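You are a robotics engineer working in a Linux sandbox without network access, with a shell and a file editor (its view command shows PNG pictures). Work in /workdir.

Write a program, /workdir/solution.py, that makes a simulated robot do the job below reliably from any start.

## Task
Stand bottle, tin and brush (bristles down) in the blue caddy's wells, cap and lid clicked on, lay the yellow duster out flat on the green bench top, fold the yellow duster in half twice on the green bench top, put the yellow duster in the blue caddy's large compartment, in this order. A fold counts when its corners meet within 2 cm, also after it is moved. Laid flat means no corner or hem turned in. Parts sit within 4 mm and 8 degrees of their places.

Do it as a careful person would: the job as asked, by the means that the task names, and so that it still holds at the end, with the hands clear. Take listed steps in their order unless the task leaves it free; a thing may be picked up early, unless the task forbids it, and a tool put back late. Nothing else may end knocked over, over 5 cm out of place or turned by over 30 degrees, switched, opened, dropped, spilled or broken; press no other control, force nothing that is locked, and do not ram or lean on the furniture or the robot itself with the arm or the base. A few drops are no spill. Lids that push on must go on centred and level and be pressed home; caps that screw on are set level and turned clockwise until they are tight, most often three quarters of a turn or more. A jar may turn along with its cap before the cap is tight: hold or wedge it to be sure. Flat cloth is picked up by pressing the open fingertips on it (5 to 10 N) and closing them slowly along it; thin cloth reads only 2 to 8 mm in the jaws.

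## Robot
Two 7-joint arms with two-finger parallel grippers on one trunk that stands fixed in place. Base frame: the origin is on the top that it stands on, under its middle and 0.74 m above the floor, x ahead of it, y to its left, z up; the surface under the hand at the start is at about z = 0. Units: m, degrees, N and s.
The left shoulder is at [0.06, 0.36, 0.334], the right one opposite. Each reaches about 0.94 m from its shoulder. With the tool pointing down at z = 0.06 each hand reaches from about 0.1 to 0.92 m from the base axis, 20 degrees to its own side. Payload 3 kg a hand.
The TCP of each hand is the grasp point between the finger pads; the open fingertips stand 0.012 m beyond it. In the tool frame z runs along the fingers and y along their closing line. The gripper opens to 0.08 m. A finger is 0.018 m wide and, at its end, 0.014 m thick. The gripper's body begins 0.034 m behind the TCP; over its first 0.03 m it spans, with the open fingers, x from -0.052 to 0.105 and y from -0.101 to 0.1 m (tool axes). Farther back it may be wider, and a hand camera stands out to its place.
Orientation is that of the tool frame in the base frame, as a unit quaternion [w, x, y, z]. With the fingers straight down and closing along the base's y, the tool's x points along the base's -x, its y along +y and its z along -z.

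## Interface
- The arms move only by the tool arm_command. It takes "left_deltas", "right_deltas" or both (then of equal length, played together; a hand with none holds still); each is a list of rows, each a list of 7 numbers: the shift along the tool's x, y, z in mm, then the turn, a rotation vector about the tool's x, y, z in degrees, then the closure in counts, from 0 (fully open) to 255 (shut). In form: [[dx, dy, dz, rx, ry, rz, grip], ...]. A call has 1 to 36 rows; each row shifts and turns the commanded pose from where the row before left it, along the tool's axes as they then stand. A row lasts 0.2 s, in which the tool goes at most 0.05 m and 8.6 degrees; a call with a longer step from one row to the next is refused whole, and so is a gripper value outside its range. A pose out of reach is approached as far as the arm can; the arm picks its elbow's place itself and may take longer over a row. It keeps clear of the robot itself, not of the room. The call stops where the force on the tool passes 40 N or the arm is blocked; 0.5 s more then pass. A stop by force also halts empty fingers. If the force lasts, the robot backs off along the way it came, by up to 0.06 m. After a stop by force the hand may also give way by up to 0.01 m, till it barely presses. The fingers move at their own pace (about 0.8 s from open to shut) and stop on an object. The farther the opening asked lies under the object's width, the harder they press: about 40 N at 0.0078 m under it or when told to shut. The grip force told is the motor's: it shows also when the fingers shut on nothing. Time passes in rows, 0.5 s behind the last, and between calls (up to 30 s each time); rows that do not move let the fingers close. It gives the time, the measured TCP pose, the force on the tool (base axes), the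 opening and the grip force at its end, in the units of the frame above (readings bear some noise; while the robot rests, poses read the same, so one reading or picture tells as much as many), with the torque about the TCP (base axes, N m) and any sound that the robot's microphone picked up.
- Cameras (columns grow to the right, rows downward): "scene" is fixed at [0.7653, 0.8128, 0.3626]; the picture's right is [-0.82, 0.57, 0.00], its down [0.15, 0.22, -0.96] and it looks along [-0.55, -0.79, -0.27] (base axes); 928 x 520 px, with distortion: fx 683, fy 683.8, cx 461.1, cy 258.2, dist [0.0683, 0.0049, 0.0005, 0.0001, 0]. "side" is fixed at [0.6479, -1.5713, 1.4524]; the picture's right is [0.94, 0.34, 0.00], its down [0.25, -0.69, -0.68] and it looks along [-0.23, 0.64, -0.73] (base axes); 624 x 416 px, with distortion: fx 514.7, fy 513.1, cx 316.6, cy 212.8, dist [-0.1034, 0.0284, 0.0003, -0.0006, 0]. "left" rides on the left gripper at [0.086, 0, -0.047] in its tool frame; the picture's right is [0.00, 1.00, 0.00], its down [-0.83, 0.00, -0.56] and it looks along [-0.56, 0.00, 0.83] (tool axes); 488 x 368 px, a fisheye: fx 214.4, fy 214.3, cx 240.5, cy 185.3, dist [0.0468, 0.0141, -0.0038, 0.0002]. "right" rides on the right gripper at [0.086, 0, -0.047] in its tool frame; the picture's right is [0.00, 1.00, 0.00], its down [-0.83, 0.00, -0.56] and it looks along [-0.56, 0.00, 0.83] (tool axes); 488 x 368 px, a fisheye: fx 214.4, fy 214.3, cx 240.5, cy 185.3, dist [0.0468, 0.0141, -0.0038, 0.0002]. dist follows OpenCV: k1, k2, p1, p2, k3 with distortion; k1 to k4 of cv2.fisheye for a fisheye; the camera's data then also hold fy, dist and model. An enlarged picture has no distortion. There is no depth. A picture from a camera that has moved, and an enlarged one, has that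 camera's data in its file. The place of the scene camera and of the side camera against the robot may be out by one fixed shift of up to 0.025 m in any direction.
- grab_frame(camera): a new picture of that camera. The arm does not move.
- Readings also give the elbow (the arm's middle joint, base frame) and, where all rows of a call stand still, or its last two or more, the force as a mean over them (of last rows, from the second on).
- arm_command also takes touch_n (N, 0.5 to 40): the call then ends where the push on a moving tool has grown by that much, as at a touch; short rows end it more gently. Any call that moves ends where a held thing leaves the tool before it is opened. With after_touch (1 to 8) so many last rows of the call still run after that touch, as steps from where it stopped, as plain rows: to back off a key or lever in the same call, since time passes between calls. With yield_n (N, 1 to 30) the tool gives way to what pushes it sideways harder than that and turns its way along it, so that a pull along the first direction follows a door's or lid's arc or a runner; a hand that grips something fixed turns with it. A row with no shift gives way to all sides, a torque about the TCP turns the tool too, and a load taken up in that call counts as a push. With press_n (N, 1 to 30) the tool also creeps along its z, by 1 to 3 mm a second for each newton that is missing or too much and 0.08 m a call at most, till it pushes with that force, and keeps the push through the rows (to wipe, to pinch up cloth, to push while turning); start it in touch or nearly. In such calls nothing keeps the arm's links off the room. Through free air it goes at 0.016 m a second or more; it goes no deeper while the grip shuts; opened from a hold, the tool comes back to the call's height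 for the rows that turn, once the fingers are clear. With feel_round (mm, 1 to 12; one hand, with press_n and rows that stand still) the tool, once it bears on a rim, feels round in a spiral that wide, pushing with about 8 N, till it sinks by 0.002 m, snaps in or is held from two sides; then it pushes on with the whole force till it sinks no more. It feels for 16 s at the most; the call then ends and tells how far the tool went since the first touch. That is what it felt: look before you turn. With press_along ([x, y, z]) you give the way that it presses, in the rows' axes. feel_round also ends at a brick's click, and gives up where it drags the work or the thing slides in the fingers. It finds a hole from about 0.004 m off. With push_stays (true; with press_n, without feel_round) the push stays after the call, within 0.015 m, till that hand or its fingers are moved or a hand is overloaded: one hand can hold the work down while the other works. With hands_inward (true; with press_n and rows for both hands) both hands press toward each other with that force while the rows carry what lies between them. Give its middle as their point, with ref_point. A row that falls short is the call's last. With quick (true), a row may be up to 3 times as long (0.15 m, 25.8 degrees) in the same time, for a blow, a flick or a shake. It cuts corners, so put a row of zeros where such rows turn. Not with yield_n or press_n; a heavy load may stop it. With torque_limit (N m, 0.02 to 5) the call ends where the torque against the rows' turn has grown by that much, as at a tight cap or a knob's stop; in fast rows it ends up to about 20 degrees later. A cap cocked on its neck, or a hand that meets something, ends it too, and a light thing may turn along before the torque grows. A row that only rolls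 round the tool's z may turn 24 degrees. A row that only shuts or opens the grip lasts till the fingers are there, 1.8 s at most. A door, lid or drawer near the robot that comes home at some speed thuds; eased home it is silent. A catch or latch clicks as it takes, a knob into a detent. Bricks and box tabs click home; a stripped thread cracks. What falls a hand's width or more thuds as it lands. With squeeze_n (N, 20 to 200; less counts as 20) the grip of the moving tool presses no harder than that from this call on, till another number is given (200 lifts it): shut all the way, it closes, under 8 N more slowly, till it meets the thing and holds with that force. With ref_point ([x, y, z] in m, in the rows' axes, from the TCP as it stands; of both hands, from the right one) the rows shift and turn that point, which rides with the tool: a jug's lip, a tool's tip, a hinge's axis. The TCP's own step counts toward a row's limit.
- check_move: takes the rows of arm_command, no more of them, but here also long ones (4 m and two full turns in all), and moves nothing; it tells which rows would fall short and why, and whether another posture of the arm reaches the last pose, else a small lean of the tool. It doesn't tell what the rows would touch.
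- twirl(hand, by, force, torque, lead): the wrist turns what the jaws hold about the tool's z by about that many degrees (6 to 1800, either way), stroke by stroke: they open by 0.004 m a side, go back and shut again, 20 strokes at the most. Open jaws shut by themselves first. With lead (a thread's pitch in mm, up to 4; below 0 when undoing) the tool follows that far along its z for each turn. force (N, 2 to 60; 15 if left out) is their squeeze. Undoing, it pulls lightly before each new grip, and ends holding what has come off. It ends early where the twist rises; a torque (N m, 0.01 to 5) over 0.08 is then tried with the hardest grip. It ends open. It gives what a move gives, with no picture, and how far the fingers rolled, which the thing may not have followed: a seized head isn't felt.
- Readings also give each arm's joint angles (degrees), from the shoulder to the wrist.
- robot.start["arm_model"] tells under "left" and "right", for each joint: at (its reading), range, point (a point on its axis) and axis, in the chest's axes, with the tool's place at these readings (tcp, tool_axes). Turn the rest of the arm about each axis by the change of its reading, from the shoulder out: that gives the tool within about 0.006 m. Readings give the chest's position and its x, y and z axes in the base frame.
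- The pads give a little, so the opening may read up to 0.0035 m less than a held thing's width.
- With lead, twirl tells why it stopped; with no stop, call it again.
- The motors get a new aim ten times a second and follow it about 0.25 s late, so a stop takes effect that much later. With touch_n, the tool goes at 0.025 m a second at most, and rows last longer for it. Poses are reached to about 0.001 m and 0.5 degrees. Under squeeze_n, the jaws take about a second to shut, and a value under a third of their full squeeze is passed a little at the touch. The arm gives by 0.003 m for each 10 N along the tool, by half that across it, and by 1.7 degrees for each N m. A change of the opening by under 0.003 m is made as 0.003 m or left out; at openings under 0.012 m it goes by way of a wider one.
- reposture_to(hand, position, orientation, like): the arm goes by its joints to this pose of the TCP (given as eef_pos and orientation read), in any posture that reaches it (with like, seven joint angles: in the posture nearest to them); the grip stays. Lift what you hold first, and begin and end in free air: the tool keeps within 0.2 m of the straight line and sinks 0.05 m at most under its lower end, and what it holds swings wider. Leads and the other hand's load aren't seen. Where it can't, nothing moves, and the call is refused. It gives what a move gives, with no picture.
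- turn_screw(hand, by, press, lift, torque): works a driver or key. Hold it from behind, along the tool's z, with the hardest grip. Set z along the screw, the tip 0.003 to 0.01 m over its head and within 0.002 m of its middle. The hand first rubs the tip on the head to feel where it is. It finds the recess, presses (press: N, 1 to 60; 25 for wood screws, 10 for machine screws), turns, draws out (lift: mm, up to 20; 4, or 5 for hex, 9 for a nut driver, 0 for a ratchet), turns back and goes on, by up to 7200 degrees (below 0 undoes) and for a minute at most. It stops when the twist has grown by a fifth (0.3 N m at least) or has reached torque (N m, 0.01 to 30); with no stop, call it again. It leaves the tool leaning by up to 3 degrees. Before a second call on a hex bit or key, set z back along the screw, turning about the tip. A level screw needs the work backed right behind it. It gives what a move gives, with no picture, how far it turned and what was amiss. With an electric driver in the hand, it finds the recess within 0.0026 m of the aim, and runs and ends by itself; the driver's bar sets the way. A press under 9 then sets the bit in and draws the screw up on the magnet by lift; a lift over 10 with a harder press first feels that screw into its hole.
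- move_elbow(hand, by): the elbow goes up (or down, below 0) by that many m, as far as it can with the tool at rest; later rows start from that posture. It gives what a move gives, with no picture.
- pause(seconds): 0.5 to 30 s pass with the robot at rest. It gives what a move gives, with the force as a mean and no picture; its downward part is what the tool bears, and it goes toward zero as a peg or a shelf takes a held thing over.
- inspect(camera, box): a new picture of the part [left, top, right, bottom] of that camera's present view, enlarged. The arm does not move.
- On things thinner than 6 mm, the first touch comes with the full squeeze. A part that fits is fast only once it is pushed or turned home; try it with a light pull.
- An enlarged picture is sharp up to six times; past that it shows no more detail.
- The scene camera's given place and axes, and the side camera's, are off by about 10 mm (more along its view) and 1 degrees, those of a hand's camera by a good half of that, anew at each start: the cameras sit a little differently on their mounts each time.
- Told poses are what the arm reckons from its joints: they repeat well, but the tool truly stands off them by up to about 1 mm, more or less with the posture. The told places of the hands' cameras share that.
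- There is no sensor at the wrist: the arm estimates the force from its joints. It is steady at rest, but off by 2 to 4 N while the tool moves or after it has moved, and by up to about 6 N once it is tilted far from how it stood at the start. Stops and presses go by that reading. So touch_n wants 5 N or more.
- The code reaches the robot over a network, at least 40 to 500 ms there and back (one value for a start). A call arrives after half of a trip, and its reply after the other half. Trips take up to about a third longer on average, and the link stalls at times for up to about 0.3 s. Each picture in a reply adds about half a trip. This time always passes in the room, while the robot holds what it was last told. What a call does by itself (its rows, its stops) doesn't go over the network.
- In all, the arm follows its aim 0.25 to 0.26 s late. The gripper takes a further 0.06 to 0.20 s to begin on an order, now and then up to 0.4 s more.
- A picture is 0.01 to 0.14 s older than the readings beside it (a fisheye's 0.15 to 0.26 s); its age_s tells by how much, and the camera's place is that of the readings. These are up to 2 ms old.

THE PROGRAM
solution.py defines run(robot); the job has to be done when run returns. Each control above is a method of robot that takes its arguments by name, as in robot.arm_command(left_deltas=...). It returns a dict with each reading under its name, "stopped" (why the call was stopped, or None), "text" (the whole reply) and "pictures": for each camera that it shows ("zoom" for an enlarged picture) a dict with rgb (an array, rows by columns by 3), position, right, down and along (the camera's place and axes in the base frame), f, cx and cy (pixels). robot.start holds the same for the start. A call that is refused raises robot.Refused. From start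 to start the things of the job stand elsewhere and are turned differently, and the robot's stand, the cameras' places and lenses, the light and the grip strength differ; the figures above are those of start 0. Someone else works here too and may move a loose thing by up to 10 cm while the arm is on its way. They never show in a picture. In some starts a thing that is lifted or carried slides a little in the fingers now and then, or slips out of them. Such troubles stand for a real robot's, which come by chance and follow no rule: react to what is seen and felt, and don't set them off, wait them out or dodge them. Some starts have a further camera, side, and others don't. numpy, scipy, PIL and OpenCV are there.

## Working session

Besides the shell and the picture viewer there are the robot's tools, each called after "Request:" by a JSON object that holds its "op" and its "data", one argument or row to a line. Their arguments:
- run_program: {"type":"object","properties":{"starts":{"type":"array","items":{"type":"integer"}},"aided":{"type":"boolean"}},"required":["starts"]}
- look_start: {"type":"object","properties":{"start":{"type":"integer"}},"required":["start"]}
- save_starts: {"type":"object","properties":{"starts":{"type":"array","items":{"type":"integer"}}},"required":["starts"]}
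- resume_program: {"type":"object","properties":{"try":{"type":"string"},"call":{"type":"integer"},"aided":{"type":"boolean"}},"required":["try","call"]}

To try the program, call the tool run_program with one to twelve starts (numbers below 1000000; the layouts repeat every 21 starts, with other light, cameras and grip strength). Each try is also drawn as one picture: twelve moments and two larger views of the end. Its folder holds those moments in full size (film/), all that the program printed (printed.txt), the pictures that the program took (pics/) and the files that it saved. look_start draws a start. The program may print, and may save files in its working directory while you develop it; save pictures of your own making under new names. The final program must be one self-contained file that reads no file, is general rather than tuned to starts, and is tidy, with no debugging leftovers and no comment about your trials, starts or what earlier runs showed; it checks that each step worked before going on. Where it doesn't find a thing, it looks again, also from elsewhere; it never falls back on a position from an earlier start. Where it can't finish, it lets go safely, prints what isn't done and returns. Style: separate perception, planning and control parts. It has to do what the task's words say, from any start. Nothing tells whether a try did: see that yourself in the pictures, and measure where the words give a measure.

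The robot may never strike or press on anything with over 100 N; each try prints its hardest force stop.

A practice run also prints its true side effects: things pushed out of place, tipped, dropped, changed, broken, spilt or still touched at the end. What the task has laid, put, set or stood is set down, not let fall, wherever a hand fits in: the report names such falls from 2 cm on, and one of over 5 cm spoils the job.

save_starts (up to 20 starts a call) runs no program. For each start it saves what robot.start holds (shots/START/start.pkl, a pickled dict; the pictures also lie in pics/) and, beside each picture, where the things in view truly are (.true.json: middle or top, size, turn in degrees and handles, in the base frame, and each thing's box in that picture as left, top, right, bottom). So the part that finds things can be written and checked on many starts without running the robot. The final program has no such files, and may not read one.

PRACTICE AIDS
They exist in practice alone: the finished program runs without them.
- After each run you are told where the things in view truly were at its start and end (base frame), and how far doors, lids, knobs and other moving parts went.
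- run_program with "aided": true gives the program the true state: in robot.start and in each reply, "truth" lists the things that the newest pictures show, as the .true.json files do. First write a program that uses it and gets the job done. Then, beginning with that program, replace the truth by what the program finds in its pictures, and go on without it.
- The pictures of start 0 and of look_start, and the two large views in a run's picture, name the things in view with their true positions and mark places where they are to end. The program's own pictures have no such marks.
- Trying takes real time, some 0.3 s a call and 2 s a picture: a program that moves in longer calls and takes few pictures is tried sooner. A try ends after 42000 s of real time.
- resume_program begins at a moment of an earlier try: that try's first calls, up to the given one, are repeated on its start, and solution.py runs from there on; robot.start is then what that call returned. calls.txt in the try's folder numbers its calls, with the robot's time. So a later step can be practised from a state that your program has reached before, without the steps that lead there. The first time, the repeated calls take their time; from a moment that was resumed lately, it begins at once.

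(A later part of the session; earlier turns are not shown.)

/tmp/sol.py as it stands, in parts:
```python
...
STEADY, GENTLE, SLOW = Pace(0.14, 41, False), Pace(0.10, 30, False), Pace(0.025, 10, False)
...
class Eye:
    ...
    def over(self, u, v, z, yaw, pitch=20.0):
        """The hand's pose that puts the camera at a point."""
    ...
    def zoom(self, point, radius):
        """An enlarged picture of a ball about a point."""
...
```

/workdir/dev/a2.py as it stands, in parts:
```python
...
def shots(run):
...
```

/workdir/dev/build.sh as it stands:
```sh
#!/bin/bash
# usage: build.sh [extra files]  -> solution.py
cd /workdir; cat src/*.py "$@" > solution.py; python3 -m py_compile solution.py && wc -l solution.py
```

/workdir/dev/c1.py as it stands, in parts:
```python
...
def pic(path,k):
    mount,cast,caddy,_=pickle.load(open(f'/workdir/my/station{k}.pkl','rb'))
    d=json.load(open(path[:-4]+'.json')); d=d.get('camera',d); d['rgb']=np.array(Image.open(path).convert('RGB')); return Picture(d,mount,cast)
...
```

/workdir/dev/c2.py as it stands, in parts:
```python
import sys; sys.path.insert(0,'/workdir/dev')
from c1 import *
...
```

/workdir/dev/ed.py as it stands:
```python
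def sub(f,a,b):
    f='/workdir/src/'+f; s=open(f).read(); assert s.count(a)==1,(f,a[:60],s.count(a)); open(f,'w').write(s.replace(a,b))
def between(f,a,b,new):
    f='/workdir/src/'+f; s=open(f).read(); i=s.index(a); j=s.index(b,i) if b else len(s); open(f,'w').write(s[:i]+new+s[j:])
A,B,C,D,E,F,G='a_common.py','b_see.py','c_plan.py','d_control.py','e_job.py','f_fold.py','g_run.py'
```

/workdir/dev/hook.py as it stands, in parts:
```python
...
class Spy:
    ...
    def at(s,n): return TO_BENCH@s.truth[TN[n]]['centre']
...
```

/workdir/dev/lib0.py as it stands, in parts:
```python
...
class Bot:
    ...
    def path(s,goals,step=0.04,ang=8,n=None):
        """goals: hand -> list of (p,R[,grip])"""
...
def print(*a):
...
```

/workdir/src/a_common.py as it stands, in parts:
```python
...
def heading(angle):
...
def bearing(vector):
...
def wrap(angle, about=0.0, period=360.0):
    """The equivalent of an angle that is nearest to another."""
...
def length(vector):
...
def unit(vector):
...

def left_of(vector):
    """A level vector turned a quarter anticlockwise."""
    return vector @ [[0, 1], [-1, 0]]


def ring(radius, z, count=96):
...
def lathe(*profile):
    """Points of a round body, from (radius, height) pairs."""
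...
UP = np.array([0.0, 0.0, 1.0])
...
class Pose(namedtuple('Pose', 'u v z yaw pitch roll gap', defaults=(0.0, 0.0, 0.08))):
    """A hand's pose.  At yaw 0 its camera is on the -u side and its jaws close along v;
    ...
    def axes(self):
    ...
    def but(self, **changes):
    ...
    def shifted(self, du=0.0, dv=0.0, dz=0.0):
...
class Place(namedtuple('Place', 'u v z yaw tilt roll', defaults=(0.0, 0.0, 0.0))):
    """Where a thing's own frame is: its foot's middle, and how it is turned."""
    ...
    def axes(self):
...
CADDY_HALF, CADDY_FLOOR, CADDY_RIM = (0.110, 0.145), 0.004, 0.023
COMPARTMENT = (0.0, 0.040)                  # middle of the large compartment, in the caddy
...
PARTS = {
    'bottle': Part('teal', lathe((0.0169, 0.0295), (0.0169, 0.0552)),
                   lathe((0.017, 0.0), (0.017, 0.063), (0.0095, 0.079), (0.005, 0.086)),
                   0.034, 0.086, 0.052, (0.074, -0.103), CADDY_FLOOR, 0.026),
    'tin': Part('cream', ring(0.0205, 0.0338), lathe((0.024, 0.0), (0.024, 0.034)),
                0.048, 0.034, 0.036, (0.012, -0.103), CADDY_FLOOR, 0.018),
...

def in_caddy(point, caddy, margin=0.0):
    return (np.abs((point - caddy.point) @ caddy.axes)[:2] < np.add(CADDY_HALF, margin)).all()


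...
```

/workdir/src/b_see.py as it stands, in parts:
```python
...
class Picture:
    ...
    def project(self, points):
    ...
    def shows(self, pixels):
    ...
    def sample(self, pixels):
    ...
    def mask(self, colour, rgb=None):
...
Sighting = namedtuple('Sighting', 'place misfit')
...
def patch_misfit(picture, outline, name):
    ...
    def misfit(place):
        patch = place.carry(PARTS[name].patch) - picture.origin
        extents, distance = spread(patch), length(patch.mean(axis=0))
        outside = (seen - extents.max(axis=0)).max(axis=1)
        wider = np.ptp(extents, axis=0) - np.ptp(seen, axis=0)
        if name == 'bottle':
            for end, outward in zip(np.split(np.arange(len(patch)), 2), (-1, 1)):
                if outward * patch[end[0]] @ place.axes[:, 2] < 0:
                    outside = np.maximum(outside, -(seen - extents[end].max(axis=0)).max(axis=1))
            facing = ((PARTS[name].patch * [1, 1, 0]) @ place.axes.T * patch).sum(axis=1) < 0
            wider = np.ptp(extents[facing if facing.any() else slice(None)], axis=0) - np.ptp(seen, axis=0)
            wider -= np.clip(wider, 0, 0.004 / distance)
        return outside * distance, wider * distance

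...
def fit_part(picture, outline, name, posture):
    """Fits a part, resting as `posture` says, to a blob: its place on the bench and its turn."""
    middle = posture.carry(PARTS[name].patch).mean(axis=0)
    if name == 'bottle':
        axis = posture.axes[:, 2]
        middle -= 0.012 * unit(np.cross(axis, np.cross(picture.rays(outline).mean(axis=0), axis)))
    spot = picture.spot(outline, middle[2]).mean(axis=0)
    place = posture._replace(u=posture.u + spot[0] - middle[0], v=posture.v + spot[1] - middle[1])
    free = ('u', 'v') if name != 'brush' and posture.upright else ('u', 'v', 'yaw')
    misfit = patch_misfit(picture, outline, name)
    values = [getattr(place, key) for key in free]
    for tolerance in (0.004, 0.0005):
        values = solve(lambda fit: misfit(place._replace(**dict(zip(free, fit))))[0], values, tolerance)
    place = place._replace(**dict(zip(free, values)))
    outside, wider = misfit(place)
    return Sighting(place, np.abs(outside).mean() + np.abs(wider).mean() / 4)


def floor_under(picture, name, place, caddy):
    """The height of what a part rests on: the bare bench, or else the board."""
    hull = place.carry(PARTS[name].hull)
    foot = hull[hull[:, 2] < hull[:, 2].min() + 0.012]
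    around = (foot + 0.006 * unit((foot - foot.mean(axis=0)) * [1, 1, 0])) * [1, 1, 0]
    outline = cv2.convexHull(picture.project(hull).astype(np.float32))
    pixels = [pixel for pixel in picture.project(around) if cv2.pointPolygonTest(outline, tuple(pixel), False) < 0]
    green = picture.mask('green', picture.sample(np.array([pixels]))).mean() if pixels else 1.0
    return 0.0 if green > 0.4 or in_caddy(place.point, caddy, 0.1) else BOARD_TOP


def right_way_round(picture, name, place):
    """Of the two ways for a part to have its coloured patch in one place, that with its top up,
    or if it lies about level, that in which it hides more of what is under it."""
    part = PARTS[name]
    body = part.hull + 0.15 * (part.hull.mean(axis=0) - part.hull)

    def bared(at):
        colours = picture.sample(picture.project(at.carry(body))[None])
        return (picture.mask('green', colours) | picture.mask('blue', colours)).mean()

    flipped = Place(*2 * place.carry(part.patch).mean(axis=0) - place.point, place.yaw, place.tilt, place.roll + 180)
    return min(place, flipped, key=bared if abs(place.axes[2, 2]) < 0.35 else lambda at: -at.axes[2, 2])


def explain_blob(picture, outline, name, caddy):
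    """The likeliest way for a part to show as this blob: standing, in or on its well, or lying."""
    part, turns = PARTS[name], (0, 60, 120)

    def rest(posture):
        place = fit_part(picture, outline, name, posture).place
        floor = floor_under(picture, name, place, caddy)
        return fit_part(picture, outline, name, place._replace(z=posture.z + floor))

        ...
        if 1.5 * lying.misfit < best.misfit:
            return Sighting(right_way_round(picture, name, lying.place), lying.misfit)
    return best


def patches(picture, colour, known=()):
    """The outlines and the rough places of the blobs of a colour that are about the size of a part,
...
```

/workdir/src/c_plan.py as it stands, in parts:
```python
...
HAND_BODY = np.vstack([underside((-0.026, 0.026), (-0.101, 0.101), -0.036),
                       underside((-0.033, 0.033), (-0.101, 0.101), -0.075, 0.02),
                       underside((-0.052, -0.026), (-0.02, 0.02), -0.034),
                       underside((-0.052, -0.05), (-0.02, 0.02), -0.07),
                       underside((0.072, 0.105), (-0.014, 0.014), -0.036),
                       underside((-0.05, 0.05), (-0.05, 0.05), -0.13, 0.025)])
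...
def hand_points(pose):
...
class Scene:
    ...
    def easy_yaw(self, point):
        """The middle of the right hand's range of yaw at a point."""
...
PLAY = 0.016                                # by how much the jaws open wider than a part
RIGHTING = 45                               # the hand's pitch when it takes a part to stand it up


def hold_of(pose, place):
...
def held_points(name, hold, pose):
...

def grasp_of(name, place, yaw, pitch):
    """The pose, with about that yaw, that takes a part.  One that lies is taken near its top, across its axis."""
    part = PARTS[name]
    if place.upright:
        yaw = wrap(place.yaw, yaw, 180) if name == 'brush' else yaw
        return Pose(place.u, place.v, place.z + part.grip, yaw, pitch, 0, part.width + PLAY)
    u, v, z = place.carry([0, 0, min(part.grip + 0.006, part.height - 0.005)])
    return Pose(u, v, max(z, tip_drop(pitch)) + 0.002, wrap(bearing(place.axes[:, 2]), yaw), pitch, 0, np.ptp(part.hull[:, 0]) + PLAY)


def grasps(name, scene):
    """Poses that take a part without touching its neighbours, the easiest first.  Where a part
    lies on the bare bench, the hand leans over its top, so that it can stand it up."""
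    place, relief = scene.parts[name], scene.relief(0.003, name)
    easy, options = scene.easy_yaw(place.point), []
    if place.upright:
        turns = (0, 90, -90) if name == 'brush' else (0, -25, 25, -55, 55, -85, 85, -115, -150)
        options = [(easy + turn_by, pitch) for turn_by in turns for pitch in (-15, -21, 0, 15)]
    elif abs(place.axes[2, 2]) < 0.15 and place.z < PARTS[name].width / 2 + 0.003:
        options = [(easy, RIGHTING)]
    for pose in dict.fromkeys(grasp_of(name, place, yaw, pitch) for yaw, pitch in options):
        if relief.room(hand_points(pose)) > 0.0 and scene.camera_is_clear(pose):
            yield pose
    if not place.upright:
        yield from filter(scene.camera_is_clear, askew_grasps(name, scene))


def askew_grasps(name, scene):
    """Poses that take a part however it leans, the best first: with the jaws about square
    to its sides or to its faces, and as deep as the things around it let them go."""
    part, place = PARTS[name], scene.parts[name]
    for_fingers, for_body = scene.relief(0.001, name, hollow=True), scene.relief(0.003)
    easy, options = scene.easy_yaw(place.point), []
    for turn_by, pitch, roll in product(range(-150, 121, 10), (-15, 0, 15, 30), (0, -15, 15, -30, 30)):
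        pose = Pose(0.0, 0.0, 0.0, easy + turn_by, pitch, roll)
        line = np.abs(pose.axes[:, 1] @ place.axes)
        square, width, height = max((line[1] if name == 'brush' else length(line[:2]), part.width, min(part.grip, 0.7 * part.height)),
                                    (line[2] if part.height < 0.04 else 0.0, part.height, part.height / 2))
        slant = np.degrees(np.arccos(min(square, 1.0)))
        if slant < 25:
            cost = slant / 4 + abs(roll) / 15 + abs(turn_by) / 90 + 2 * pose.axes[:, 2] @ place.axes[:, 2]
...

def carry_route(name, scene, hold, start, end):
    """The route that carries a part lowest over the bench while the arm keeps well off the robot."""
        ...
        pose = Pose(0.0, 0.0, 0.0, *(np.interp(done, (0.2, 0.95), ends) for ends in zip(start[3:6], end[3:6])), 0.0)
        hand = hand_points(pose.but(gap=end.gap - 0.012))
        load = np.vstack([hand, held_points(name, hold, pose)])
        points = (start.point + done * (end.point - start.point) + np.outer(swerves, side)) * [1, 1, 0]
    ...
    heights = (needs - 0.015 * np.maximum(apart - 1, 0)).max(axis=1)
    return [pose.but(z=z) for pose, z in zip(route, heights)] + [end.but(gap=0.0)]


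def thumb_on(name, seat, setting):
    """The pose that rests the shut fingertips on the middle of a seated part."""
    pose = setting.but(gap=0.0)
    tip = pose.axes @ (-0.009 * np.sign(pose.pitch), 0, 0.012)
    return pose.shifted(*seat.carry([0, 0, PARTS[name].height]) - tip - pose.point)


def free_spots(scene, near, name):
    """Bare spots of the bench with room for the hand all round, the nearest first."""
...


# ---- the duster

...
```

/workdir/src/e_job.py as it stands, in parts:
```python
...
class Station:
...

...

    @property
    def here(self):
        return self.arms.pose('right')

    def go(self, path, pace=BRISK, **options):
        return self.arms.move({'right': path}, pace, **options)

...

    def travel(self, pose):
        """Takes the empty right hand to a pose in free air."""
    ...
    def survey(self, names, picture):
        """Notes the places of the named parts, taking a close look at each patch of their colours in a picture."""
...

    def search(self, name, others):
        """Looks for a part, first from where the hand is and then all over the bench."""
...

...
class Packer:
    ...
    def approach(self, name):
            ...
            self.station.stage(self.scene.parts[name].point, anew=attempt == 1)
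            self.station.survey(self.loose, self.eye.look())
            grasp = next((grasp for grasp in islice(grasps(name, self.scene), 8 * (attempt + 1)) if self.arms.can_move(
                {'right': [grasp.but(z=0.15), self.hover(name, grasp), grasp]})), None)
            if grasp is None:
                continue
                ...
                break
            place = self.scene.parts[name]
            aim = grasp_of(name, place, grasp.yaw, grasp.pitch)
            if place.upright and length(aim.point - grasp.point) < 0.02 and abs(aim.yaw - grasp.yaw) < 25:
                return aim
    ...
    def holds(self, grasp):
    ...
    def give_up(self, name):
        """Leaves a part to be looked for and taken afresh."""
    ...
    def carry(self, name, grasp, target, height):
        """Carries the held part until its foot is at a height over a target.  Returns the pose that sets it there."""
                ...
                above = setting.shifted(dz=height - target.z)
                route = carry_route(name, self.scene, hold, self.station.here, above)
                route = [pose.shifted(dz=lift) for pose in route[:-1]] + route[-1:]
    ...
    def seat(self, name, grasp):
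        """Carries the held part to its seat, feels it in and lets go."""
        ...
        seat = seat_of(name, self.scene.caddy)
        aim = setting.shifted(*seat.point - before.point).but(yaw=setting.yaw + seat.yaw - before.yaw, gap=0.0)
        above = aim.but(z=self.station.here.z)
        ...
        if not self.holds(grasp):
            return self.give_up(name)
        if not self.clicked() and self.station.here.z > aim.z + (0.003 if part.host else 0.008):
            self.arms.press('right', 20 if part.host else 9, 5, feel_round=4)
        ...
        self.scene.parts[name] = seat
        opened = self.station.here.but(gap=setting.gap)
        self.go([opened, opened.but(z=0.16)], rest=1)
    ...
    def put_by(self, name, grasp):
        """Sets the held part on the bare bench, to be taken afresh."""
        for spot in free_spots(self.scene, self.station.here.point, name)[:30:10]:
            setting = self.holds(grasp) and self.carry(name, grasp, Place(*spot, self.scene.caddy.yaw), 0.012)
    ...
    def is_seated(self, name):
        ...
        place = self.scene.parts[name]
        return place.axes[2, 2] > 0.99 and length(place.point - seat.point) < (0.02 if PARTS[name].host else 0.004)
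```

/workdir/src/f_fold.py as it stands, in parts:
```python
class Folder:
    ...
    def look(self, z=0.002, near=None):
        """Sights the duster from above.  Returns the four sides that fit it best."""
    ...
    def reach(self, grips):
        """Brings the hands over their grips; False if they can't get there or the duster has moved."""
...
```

View /workdir/my/m.png

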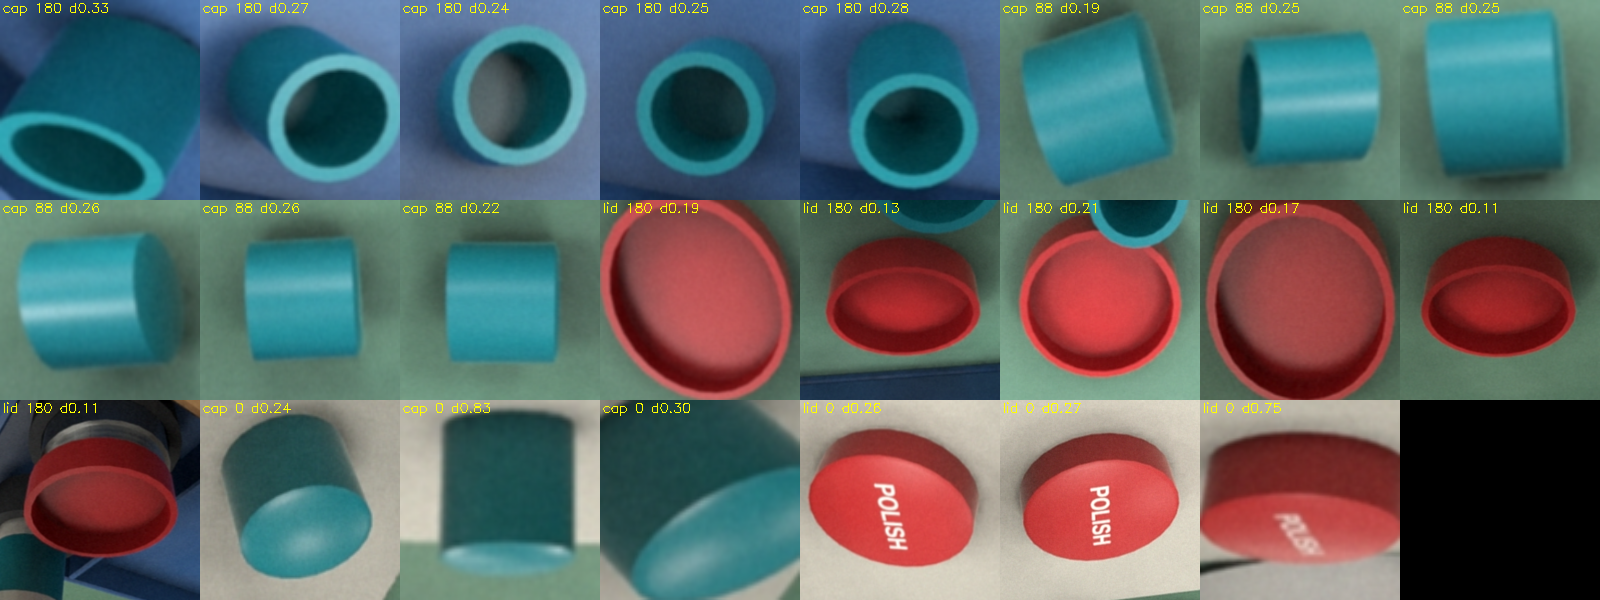

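```bash
cd /workdir && cat > /tmp/e.py <<'EOF'
import sys; sys.path.insert(0,'/workdir/dev')
from ed import *
sub(A,'''def left_of(vector):''','''def angle_between(a, b):
    return float(np.degrees(np.arccos(np.clip(a @ b, -1, 1))))


def left_of(vector):''')
sub(A,'''    @property
    def upright(self):''','''    @property
    def up(self):
        return self.axes[:, 2]

    @property
    def upright(self):''')
sub(A,'''def in_caddy(''','''def middle_of_part(name, place):
    return place.carry([0, 0, PARTS[name].height / 2])


def in_caddy(''')

between(B,"def floor_under(","    hull = place.carry",'''def floor_under(picture, name, place, caddy):
    """The height of what a part rests on: the caddy's floor, the bare bench, or else the board."""
    if in_caddy(place.point, caddy):
        return CADDY_FLOOR
''')
between(B,"def right_way_round(","def explain_blob",'''def flipped(name, place):
    """The other way for a part to have its coloured patch in the same place."""
    return Place(*2 * place.carry(PARTS[name].patch).mean(axis=0) - place.point, place.yaw, place.tilt, place.roll + 180)


def evenness(picture, name, place):
    """The darkest over the brightest spots on the top of a cap or a lid.  It is low where that end is the open one."""
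    part = PARTS[name]
    face = np.array([ring(share * part.width / 2, part.height, 32) for share in (0.3, 0.6, 0.7, 0.8, 0.9)])
    light = picture.sample(picture.project(place.carry(face))).max(axis=2)
    return np.percentile(light[1:-1], 10) / np.percentile(light, 90)


def right_way_round(picture, name, place):
    """Tells a part's top from its foot.  A cap or a lid is open at its foot.  Another part is above the
    bench and has its top up, or if it lies about level, it hides what is under its body."""
    part, ways = PARTS[name], (place, flipped(name, place))
    if part.host:
        facing, away = sorted(ways, key=lambda at: at.up @ (at.point - picture.origin))
        return facing if evenness(picture, name, facing) > 0.55 else away

    def doubt(at):
        body = at.carry(part.hull + 0.15 * (part.hull.mean(axis=0) - part.hull))
        colours = picture.sample(picture.project(body)[None])
        bared = (picture.mask('green', colours) | picture.mask('blue', colours)).mean()
        return body[:, 2].min() < -0.003, bared if abs(at.up[2]) < 0.35 else -at.up[2]

    return min(ways, key=doubt)


''')
sub(B,'''            return Sighting(right_way_round(picture, name, lying.place), lying.misfit)
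    return best
''','''            best = lying
    return best if best.place.upright and not part.host else best._replace(place=right_way_round(picture, name, best.place))
''')
sub(B,"axis = posture.axes[:, 2]","axis = posture.up")
sub(B,"@ place.axes[:, 2] < 0:","@ place.up < 0:")

sub(C,'''RIGHTING = 45                               # the hand's pitch when it takes a part to stand it up
''','''RIGHTING = 45                               # the most that the hand leans to stand a part up
''')
between(C,"def grasp_of(","def carry_route(",'''def grasp_of(name, place, yaw, pitch):
    """The pose, with about that yaw, that takes an upright part."""
    part = PARTS[name]
    yaw = wrap(place.yaw, yaw, 180) if name == 'brush' else yaw
    return Pose(place.u, place.v, place.z + part.grip, yaw, pitch, 0, part.width + PLAY)


def grasps(name, scene):
    """Poses that take a part, the best first."""
    return filter(scene.camera_is_clear, (upright_grasps if scene.parts[name].upright else askew_grasps)(name, scene))


def upright_grasps(name, scene):
    """Poses that take an upright part without touching its neighbours, the easiest first."""
    place, relief = scene.parts[name], scene.relief(0.003, name)
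    turns = (0, 90, -90) if name == 'brush' else (0, -25, 25, -55, 55, -85, 85, -115, -150)
    poses = dict.fromkeys(grasp_of(name, place, scene.easy_yaw(place.point) + turn_by, pitch)
                          for turn_by in turns for pitch in (-15, -21, 0, 15))
    return (pose for pose in poses if relief.room(hand_points(pose)) > 0.0)


def bite(name, line):
    """How jaws that close along a line, given in a part's own axes, meet the part: how far they
    are from square to it, its width between them, and the heights at which they can take it."""
    part, (x, y, z) = PARTS[name], np.abs(line)
    if name == 'brush':
        ways = [(x, 0.070, (0.025,)), (y, part.width, (0.025,)), (z, part.height, (0.017,))]
    elif name == 'bottle':
        ways = [(np.hypot(x, y), part.width, (part.grip, 0.035))]
    else:
        ways = [(np.hypot(x, y), part.width, (0.7 * part.height, 0.3 * part.height)), (z, part.height, (part.height / 2,))]
    square, width, heights = max(ways)
    return np.degrees(np.arccos(min(square, 1.0))), width, heights


def askew_grasps(name, scene):
    """Poses that take a part however it leans or lies.  The best have the jaws square to it, as deep
    as the things around it let them go, and the hand leaning over its top, ready to stand it up."""
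    place, easy = scene.parts[name], scene.easy_yaw(scene.parts[name].point)
    for_fingers, for_body = scene.relief(0.001, name, hollow=True), scene.relief(0.003, hollow=True)

    def options(yaw):
        for pitch, roll in product((-15, 0, 15, 30, RIGHTING), (0, -15, 15, -30, 30)):
            pose = Pose(0.0, 0.0, 0.0, yaw, pitch, roll)
            slant, width, heights = bite(name, pose.axes[:, 1] @ place.axes)
            if slant > (25 if width < 0.06 else 8):
                continue
            pose = pose.but(gap=width + PLAY)
            cost = slant / 3 + abs(roll) / 15 + abs(yaw - easy) / 90 + max(angle_between(-pose.axes[:, 2], place.up), 15) / 6
            body, fingers = np.split(hand_points(pose), [len(HAND_BODY)])
            for height, aside, back in product(heights, (0.0, -0.005, 0.005), (0.0, 0.004, 0.008)):
                point = place.carry([0, 0, height]) + pose.axes @ (aside, 0, -back)
                room = min(for_body.room(body + point) - 0.002, for_fingers.room(fingers + point) - 0.001, 0.0)
                yield cost + 250 * (abs(aside) + back) + 0.3 * heights.index(height) - 3000 * room, pose.shifted(*point)

    best = (min(options(easy + turn_by), default=None) for turn_by in range(-150, 151, 10))
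    return [pose for _, pose in sorted(filter(None, best))]


def setting_of(name, hold, target, *attitude):
    """The pose with this yaw, pitch and roll that rests a held part at a target, with the jaws shut."""
    pose = Pose(0.0, 0.0, 0.0, *attitude, 0.0)
    return pose.shifted(*(target.point - pose.axes @ hold.shift)[:2], target.z - held_points(name, hold, pose)[:, 2].min())


def body_points(pose):
    return pose.point + HAND_BODY @ pose.axes.T


def resting_lean(name, hold, target):
    """The hand's pitch and roll at which a part that is held askew, once let go, comes to rest
    as the target leans, or else standing, lying or upside down, whichever is first in reach."""
    tilts = {lean: angle_between(Pose(0, 0, 0, 0, *lean).axes @ hold.axes[:, 2], UP)
             for lean in product(range(-RIGHTING, RIGHTING + 1, 3), (0, -30, 30))
             if body_points(setting_of(name, hold, target, 0, *lean))[:, 2].min() > 0.005}
    tipping = bearing((PARTS[name].height, PARTS[name].width))
    for goal, slack in ((0, 0.8 * tipping), (90, 0.6 * (90 - tipping)), (180, 0)) if target.upright else ((target.tilt, 0),):
        lean = min(tilts, key=lambda lean: abs(tilts[lean] - goal) + abs(lean[0]) / 30 + 0.7 * abs(lean[1]))
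        if abs(tilts[lean] - goal) < slack:
            break
    return lean


def settings(name, scene, grasp, target):
    """Poses that set a part, taken at `grasp`, down at a target; those with room for the hand and with the
    least turning first.  A part that has to be laid down is laid so that the hand can stand it up next."""
    place, easy, relief = scene.parts[name], scene.easy_yaw(target.point), scene.relief(0.006, name, hollow=True)
    hold = hold_of(grasp, place)
    lean = (grasp.pitch, 0.0) if place.upright else resting_lean(name, hold, target)
    top = Pose(0, 0, 0, 0, *lean).axes @ hold.axes[:, 2]
    if not target.upright:
        yaws = [wrap(target.yaw - bearing(top), easy)]
    elif name == 'brush' and place.upright:
        yaws = [wrap(grasp.yaw - place.yaw + target.yaw + flip, easy) for flip in (0, 180)]
    else:
        yaws = [grasp.yaw] + [wrap(target.yaw + yaw, easy) for yaw in range(0, 360, 15)]

    def cost(pose):
        poses, turning = [pose], abs(pose.yaw - grasp.yaw)
        if abs(top[2]) < 0.6:
            yaw = wrap(pose.yaw + bearing(top), easy)
            poses.append(Pose(*target.point[:2] + 0.7 * PARTS[name].height * heading(yaw), 0.025, yaw, RIGHTING))
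            turning += 3 * max(abs(yaw - easy) - 70, 0)
        return turning - 1e5 * sum(min(0.0, relief.room(body_points(pose)) - 0.009) for pose in poses)

    return sorted((setting_of(name, hold, target, yaw, *lean) for yaw in yaws if abs(yaw - easy) < 140), key=cost)


''')
sub(C,'''        hand = hand_points(pose.but(gap=end.gap - 0.012))
''','''        hand = hand_points(pose.but(gap=width))
''')
sub(C,"def carry_route(name, scene, hold, start, end):","def carry_route(name, scene, hold, width, start, end):")
sub(C,"+ [end.but(gap=0.0)]","+ [end]")
sub(C,'''    pose = setting.but(gap=0.0)
    tip = pose.axes @ (-0.009 * np.sign(pose.pitch), 0, 0.012)
    return pose.shifted(*seat.carry([0, 0, PARTS[name].height]) - tip - pose.point)
''','''    tip = setting.axes @ (-0.009 * np.sign(setting.pitch), 0, 0.012)
    return setting.shifted(*seat.carry([0, 0, PARTS[name].height]) - tip - setting.point)
''')
between(C,"def free_spots(","# ---- the duster",'''def resting_places(name, scene, grasp, near):
    """Bare spots of the bench with room for the hand all round, the nearest first.  The lid can't
    stand on its edge, so half way through turning it over it is leant against the caddy's wall."""
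    if name == 'lid' and 90 < angle_between(-grasp.axes[:, 2], scene.parts[name].up) < 145:
        return [Place(*scene.caddy.carry([-CADDY_HALF[0] - 0.014, COMPARTMENT[1], 0]), scene.caddy.yaw, 113)]
    relief = scene.relief(0.004, name)
    spots = [np.array([u, v, 0.0]) for u in np.arange(0.1, 0.8, 0.03) for v in np.arange(-0.05, 0.38, 0.03)]
    free = [spot for spot in spots if length((spot - scene.shoulder)[:2]) > 0.33
            and relief.room(spot + lathe((0.02, 0.001), (0.06, 0.001), (0.1, 0.001), (0.125, 0.03))) > 0]
    return [Place(*spot, scene.caddy.yaw) for spot in sorted(free, key=lambda spot: length(spot - near))[:30:10]]


''')

sub(E,'''    def search(self, name, others):''','''    def sight_end(self, name):
        """Looks at the upper end of a cap or a lid that leans or lies, to tell whether it is the open one."""
        place = self.scene.parts[name]
        middle = middle_of_part(name, place)
        u, v, _ = middle + 0.12 * np.copysign(1, place.up[2]) * place.up
        if self.travel(self.eye.over(u, v, 0.22, self.scene.easy_yaw(middle))):
            self.scene.parts[name] = right_way_round(self.eye.zoom(middle, 0.04), name, place)

    def search(self, name, others):''')
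sub(E,'''            self.station.survey(self.loose, self.eye.look())
''','''            self.station.survey(self.loose, self.eye.look())
            if PARTS[name].host and abs(self.scene.parts[name].up[2]) < 0.9:
                self.station.sight_end(name)
''')
sub(E,'''            place = self.scene.parts[name]
            aim = grasp_of(name, place, grasp.yaw, grasp.pitch)
''','''            place = self.scene.parts[name]
            aim = grasp_of(name, place, grasp.yaw, grasp.pitch)
''')
sub(E,"route = carry_route(name, self.scene, hold, self.station.here, above)","route = carry_route(name, self.scene, hold, grasp.gap - PLAY, self.station.here, above)")
sub(E,".but(yaw=setting.yaw + seat.yaw - before.yaw, gap=0.0)",".but(yaw=setting.yaw + seat.yaw - before.yaw)")
sub(E,"opened = self.station.here.but(gap=setting.gap)","opened = self.station.here.but(gap=grasp.gap - 0.004)")
between(E,"        for spot in free_spots(","                break\n        return self.give_up(name)",'''        for target in resting_places(name, self.scene, grasp, self.station.here.point):
            setting = self.holds(grasp) and self.carry(name, grasp, target, 0.012)
            if setting:
                self.go(setting.shifted(dz=-0.003), SLOW, touch_n=6)
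                self.go(self.station.here.but(gap=grasp.gap - 0.004))
''')
sub(E,'''        return place.axes[2, 2] > 0.99 and length(place.point - seat.point) < (0.02 if PARTS[name].host else 0.004)
''','''        return abs(place.up[2]) > 0.99 and length(
            middle_of_part(name, place) - middle_of_part(name, seat)) < (0.02 if PARTS[name].host else 0.004)
''')
EOF
python3 /tmp/e.py; bash dev/build.sh; cat > dev/a3.py <<'EOF'
from a2 import *
res={}
ev=G['evenness']
for run in sys.argv[1:]:
    k,S=shots(run); caddy=Place(*pickle.load(open(f'/workdir/my/station{k}.pkl','rb'))[2])
    for f,T in S:
        p=None
        for name in ('cap','lid'):
            if name not in T or 5<T[name][2]<175: continue
            p=p or pic(f,k); c=T[name][0]
            if not (np.abs(p.project(c)-244)<200).all() or (c-p.origin)@p.axes[:,2]<0: continue
            for o,spot in patches(p,PARTS[name].colour):
                if cv2.pointPolygonTest(o.astype(np.float32),tuple(p.project(c)),False)>0 and p.shows(o).all():
                    s=fit_part(p,o,name,Place(0,0,c[2]-PARTS[name].height/2,0))
                    if s.misfit<.0014: res.setdefault((name,T[name][2]>90),[]).append((round(float(ev(p,name,s.place)),2),round(float(unit(p.origin-c)[2]),2),round(float(length(p.origin-c)),2),f.split('runs/')[1].replace('/pics','')[:17]))
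for k,v in res.items():
    v.sort(reverse=k[1]); print(k,len(v),'median',v[len(v)//2][0]); print('   ',v[:9])
EOF
cd dev; python3 a3.py ../runs/07[3456]_* ../runs/091_*
```

```text
1818 solution.py
('cap', False) 145 median 0.86
    [(0.69, 0.63, 0.12, '075_start19/211_z'), (0.69, 0.65, 0.12, '076_start20/217_z'), (0.69, 0.65, 0.13, '073_start4/196_zo'), (0.69, 0.65, 0.13, '076_start4/100_zo'), (0.7, 0.63, 0.12, '075_start19/199_z'), (0.71, 0.69, 0.12, '075_start19/242_z'), (0.73, 0.69, 0.14, '073_start3/068_zo'), (0.74, 0.62, 0.13, '091_start21/662_z'), (0.76, 0.19, 0.72, '075_start18/123_z')]
('lid', False) 135 median 0.9
    [(0.83, 0.8, 0.17, '076_start4/182_zo'), (0.83, 0.81, 0.18, '073_start3/151_zo'), (0.83, 0.82, 0.17, '073_start4/247_zo'), (0.84, 0.56, 0.12, '076_start4/169_zo'), (0.84, 0.62, 0.13, '073_start4/233_zo'), (0.84, 0.66, 0.12, '075_start18/213_z'), (0.84, 0.83, 0.16, '074_start19/276_z'), (0.84, 0.83, 0.17, '075_start19/263_z'), (0.84, 0.85, 0.17, '075_start18/227_z')]
('cap', True) 57 median 0.3
    [(0.33, 0.93, 0.18, '091_start21/951_z'), (0.32, 0.98, 0.24, '091_start21/679_z'), (0.32, 0.93, 0.18, '091_start21/953_z'), (0.32, 0.63, 0.13, '091_start21/703_z'), (0.32, 0.61, 0.13, '091_start21/821_z'), (0.31, 0.94, 0.18, '091_start21/999_z'), (0.31, 0.94, 0.18, '091_start21/993_z'), (0.31, 0.94, 0.18, '091_start21/985_z'), (0.31, 0.94, 0.18, '091_start21/983_z')]
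('lid', True) 51 median 0.54
    [(0.58, 0.6, 0.13, '091_start21/933_z'), (0.57, 0.63, 0.11, '091_start22/532_z'), (0.56, 0.63, 0.11, '091_start22/590_z'), (0.56, 0.62, 0.11, '091_start22/575_z'), (0.55, 0.89, 0.19, '091_start22/711_z'), (0.55, 0.89, 0.19, '091_start22/709_z'), (0.55, 0.89, 0.19, '091_start22/632_z'), (0.55, 0.89, 0.19, '091_start22/610_z'), (0.55, 0.87, 0.21, '091_start21/993_z')]
```

```bash
cd /workdir && wc -l src/*.py && cat src/a_common.py && cat dev/build.sh && ls dev
```

```text
  175 src/a_common.py
  493 src/b_see.py
  497 src/c_plan.py
  159 src/d_control.py
  292 src/e_job.py
  187 src/f_fold.py
   15 src/g_run.py
 1818 total
"""Packs the panel-care kit into its caddy, then lays out, folds and stows the duster.

Everything is reckoned in the bench frame: the base frame turned so that u runs along the
bench and v across it.  Lengths are in metres, angles in degrees.
"""
from collections import namedtuple
from itertools import chain, combinations, islice, product

import cv2
import numpy as np
from scipy.spatial import cKDTree
from scipy.spatial.transform import Rotation


# ======================================================================================
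# Geometry and the shapes of things
# ======================================================================================

def turn(axes, *angles):
    """Rotation matrix of successive turns about the moving axes."""
    return Rotation.from_euler(axes, angles if len(angles) > 1 else angles[0], degrees=True).as_matrix()


def heading(angle):
    return np.array([np.cos(np.radians(angle)), np.sin(np.radians(angle))])


def bearing(vector):
    return float(np.degrees(np.arctan2(vector[1], vector[0])))


def wrap(angle, about=0.0, period=360.0):
    """The equivalent of an angle that is nearest to another."""
    return about + (angle - about + period / 2) % period - period / 2


def length(vector):
    return np.linalg.norm(vector, axis=-1)


def unit(vector):
    return vector / np.maximum(length(vector)[..., None], 1e-12)


def angle_between(a, b):
    return float(np.degrees(np.arccos(np.clip(a @ b, -1, 1))))


def left_of(vector):
    """A level vector turned a quarter anticlockwise."""
    return vector @ [[0, 1], [-1, 0]]


def ring(radius, z, count=96):
    return np.column_stack([radius * heading(np.arange(count) * 360 / count).T, np.full(count, z)])


def corners(half_u, half_v, z):
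    return np.array([[half_u, half_v, z], [-half_u, half_v, z], [-half_u, -half_v, z], [half_u, -half_v, z]])


def lathe(*profile):
    """Points of a round body, from (radius, height) pairs."""
    return np.vstack([ring(radius, z) for radius, z in profile])


UP = np.array([0.0, 0.0, 1.0])
TO_BENCH = turn('Z', 45)
BENCH = (-0.29, 0.89, -0.34, 0.44)          # u and v limits of the bench top
HANDS = ('left', 'right')
FINGERS_DOWN = np.diag([-1.0, 1.0, -1.0])


def on_bench(point, margin=0.0):
    return BENCH[0] + margin < point[0] < BENCH[1] - margin and BENCH[2] + margin < point[1] < BENCH[3] - margin


class Pose(namedtuple('Pose', 'u v z yaw pitch roll gap', defaults=(0.0, 0.0, 0.08))):
    """A hand's pose.  At yaw 0 its camera is on the -u side and its jaws close along v;
    a positive pitch points the fingers toward the camera's side."""

    @property
    def point(self):
        return np.array(self[:3])

    @property
    def axes(self):
        return turn('Z', self.yaw) @ FINGERS_DOWN @ turn('XY', self.roll, self.pitch)

    def but(self, **changes):
        return self._replace(**changes)

    def shifted(self, du=0.0, dv=0.0, dz=0.0):
        return self.but(u=self.u + du, v=self.v + dv, z=self.z + dz)


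class Place(namedtuple('Place', 'u v z yaw tilt roll', defaults=(0.0, 0.0, 0.0))):
    """Where a thing's own frame is: its foot's middle, and how it is turned."""

    @property
    def point(self):
        return np.array(self[:3])

    @property
    def axes(self):
        return turn('ZYX', self.yaw, self.tilt, self.roll)

    def carry(self, points):
        return self.point + np.asarray(points) @ self.axes.T

    @property
    def up(self):
        return self.axes[:, 2]

    @property
    def upright(self):
        return self.tilt == 0 and self.roll == 0


CADDY_HALF, CADDY_FLOOR, CADDY_RIM = (0.110, 0.145), 0.004, 0.023
COMPARTMENT = (0.0, 0.040)                  # middle of the large compartment, in the caddy
COMPARTMENT_HALF = (0.106, 0.101)
BOARD_TOP = 0.008
DUSTER_SIDE = 0.296

# colour: the colour that a part is known by;  patch: points of the surface of that colour
# hull: points of the whole part;  width: across the jaws;  grip: height of the grasp point
# well: its place in the caddy;  seat: height of its foot there;  mouth: height where it enters
# host: the part that it clicks on to
Part = namedtuple('Part', 'colour patch hull width height grip well seat mouth host', defaults=(None,))

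CAP_HULL = lathe((0.0125, 0.0), (0.0125, 0.0225))
LID_HULL = lathe((0.025, 0.0), (0.025, 0.0125))
BRUSH_BACK = np.vstack([corners(0.0335, 0.0095, 0.017), corners(0.035, 0.009, 0.019), corners(0.033, 0.011, 0.019),
                        corners(0.035, 0.009, 0.031), corners(0.033, 0.011, 0.031), corners(0.032, 0.008, 0.034)])
PARTS = {
    'bottle': Part('teal', lathe((0.0169, 0.0295), (0.0169, 0.0552)),
                   lathe((0.017, 0.0), (0.017, 0.063), (0.0095, 0.079), (0.005, 0.086)),
                   0.034, 0.086, 0.052, (0.074, -0.103), CADDY_FLOOR, 0.026),
    'tin': Part('cream', ring(0.0205, 0.0338), lathe((0.024, 0.0), (0.024, 0.034)),
                0.048, 0.034, 0.036, (0.012, -0.103), CADDY_FLOOR, 0.018),
    'brush': Part('wood', BRUSH_BACK, np.vstack([BRUSH_BACK, corners(0.032, 0.009, 0.0)]),
                  0.022, 0.034, 0.034, (-0.062, -0.103), CADDY_FLOOR, 0.020),
    'cap': Part('teal', CAP_HULL, CAP_HULL, 0.026, 0.023, 0.0165, (0.074, -0.103), 0.0725, 0.090, 'bottle'),
    'lid': Part('red', LID_HULL, LID_HULL, 0.050, 0.013, 0.0160, (0.012, -0.103), 0.030, 0.038, 'tin'),
}


# The caddy's floor, its walls and partition, and the rims of its wells.
CADDY_PIECES = [corners(*CADDY_HALF, CADDY_FLOOR),
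                *(corners(0.002, CADDY_HALF[1], CADDY_RIM) + (u, 0, 0) for u in (-0.108, 0.108)),
                *(corners(CADDY_HALF[0], 0.002, CADDY_RIM) + (0, v, 0) for v in (-0.143, -0.063, 0.143)),
                *(rim + (*PARTS[name].well, 0) for name, rim in (
                    ('bottle', ring(0.024, 0.026)), ('tin', ring(0.030, 0.018)), ('brush', corners(0.041, 0.017, 0.020))))]


def seat_of(name, caddy):
    """The place where a part is to end."""
    return Place(*caddy.carry([*PARTS[name].well, PARTS[name].seat]), caddy.yaw)


def middle_of_part(name, place):
    return place.carry([0, 0, PARTS[name].height / 2])


def in_caddy(point, caddy, margin=0.0):
    return (np.abs((point - caddy.point) @ caddy.axes)[:2] < np.add(CADDY_HALF, margin)).all()


def is_plain(name, place, caddy):
    """Whether a part is in or on its well, or else so far from the caddy that it can't be leaning on it."""
    return (not in_caddy(place.point, caddy, 0.045)
            or place.upright and length((place.point - seat_of(name, caddy).point)[:2]) < 0.012)


#!/bin/bash
# usage: build.sh [extra files]  -> solution.py
cd /workdir; cat src/*.py "$@" > solution.py; python3 -m py_compile solution.py && wc -l solution.py
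a1.py
a10.py
a11.py
a12.py
a13.py
a14.py
a15.py
a16.py
a17.py
a18.py
a2.py
a3.py
a4.py
a5.py
a6.py
a7.py
a8.py
a9.py
as.sh
b1.py
b2.py
b3.py
build.sh
c1.py
c2.py
cam0.py
cl.sh
clothhook.py
clothhook_old.py
cs.sh
ed.py
f0.py
f1.py
fit0.py
hook.py
lg.sh
lib0.py
lib1.py
mont.py
offline.py
oview.py
p.py
p0.py
r1.py
r2.py
rs.sh
see.sh
show.sh
v.sh
vs.sh
x26.py
x27.py
x29.py
x30.py
x31.py
x32.py
x33.py
x34.py
x35.py
x36.py
x37.py
x38.py
x39.py
x40.py
x41.py
x42.py
x43.py
x44.py
x45.py
x46.py
x49.py
x50.py
x51.py
x52.py
x53.py
x54.py
x55.py
x56.py
x58.py
x59.py
x62.py
x63.py
x64.py
x65.py
x66.py
x67.py
x69.py
x71.py
```

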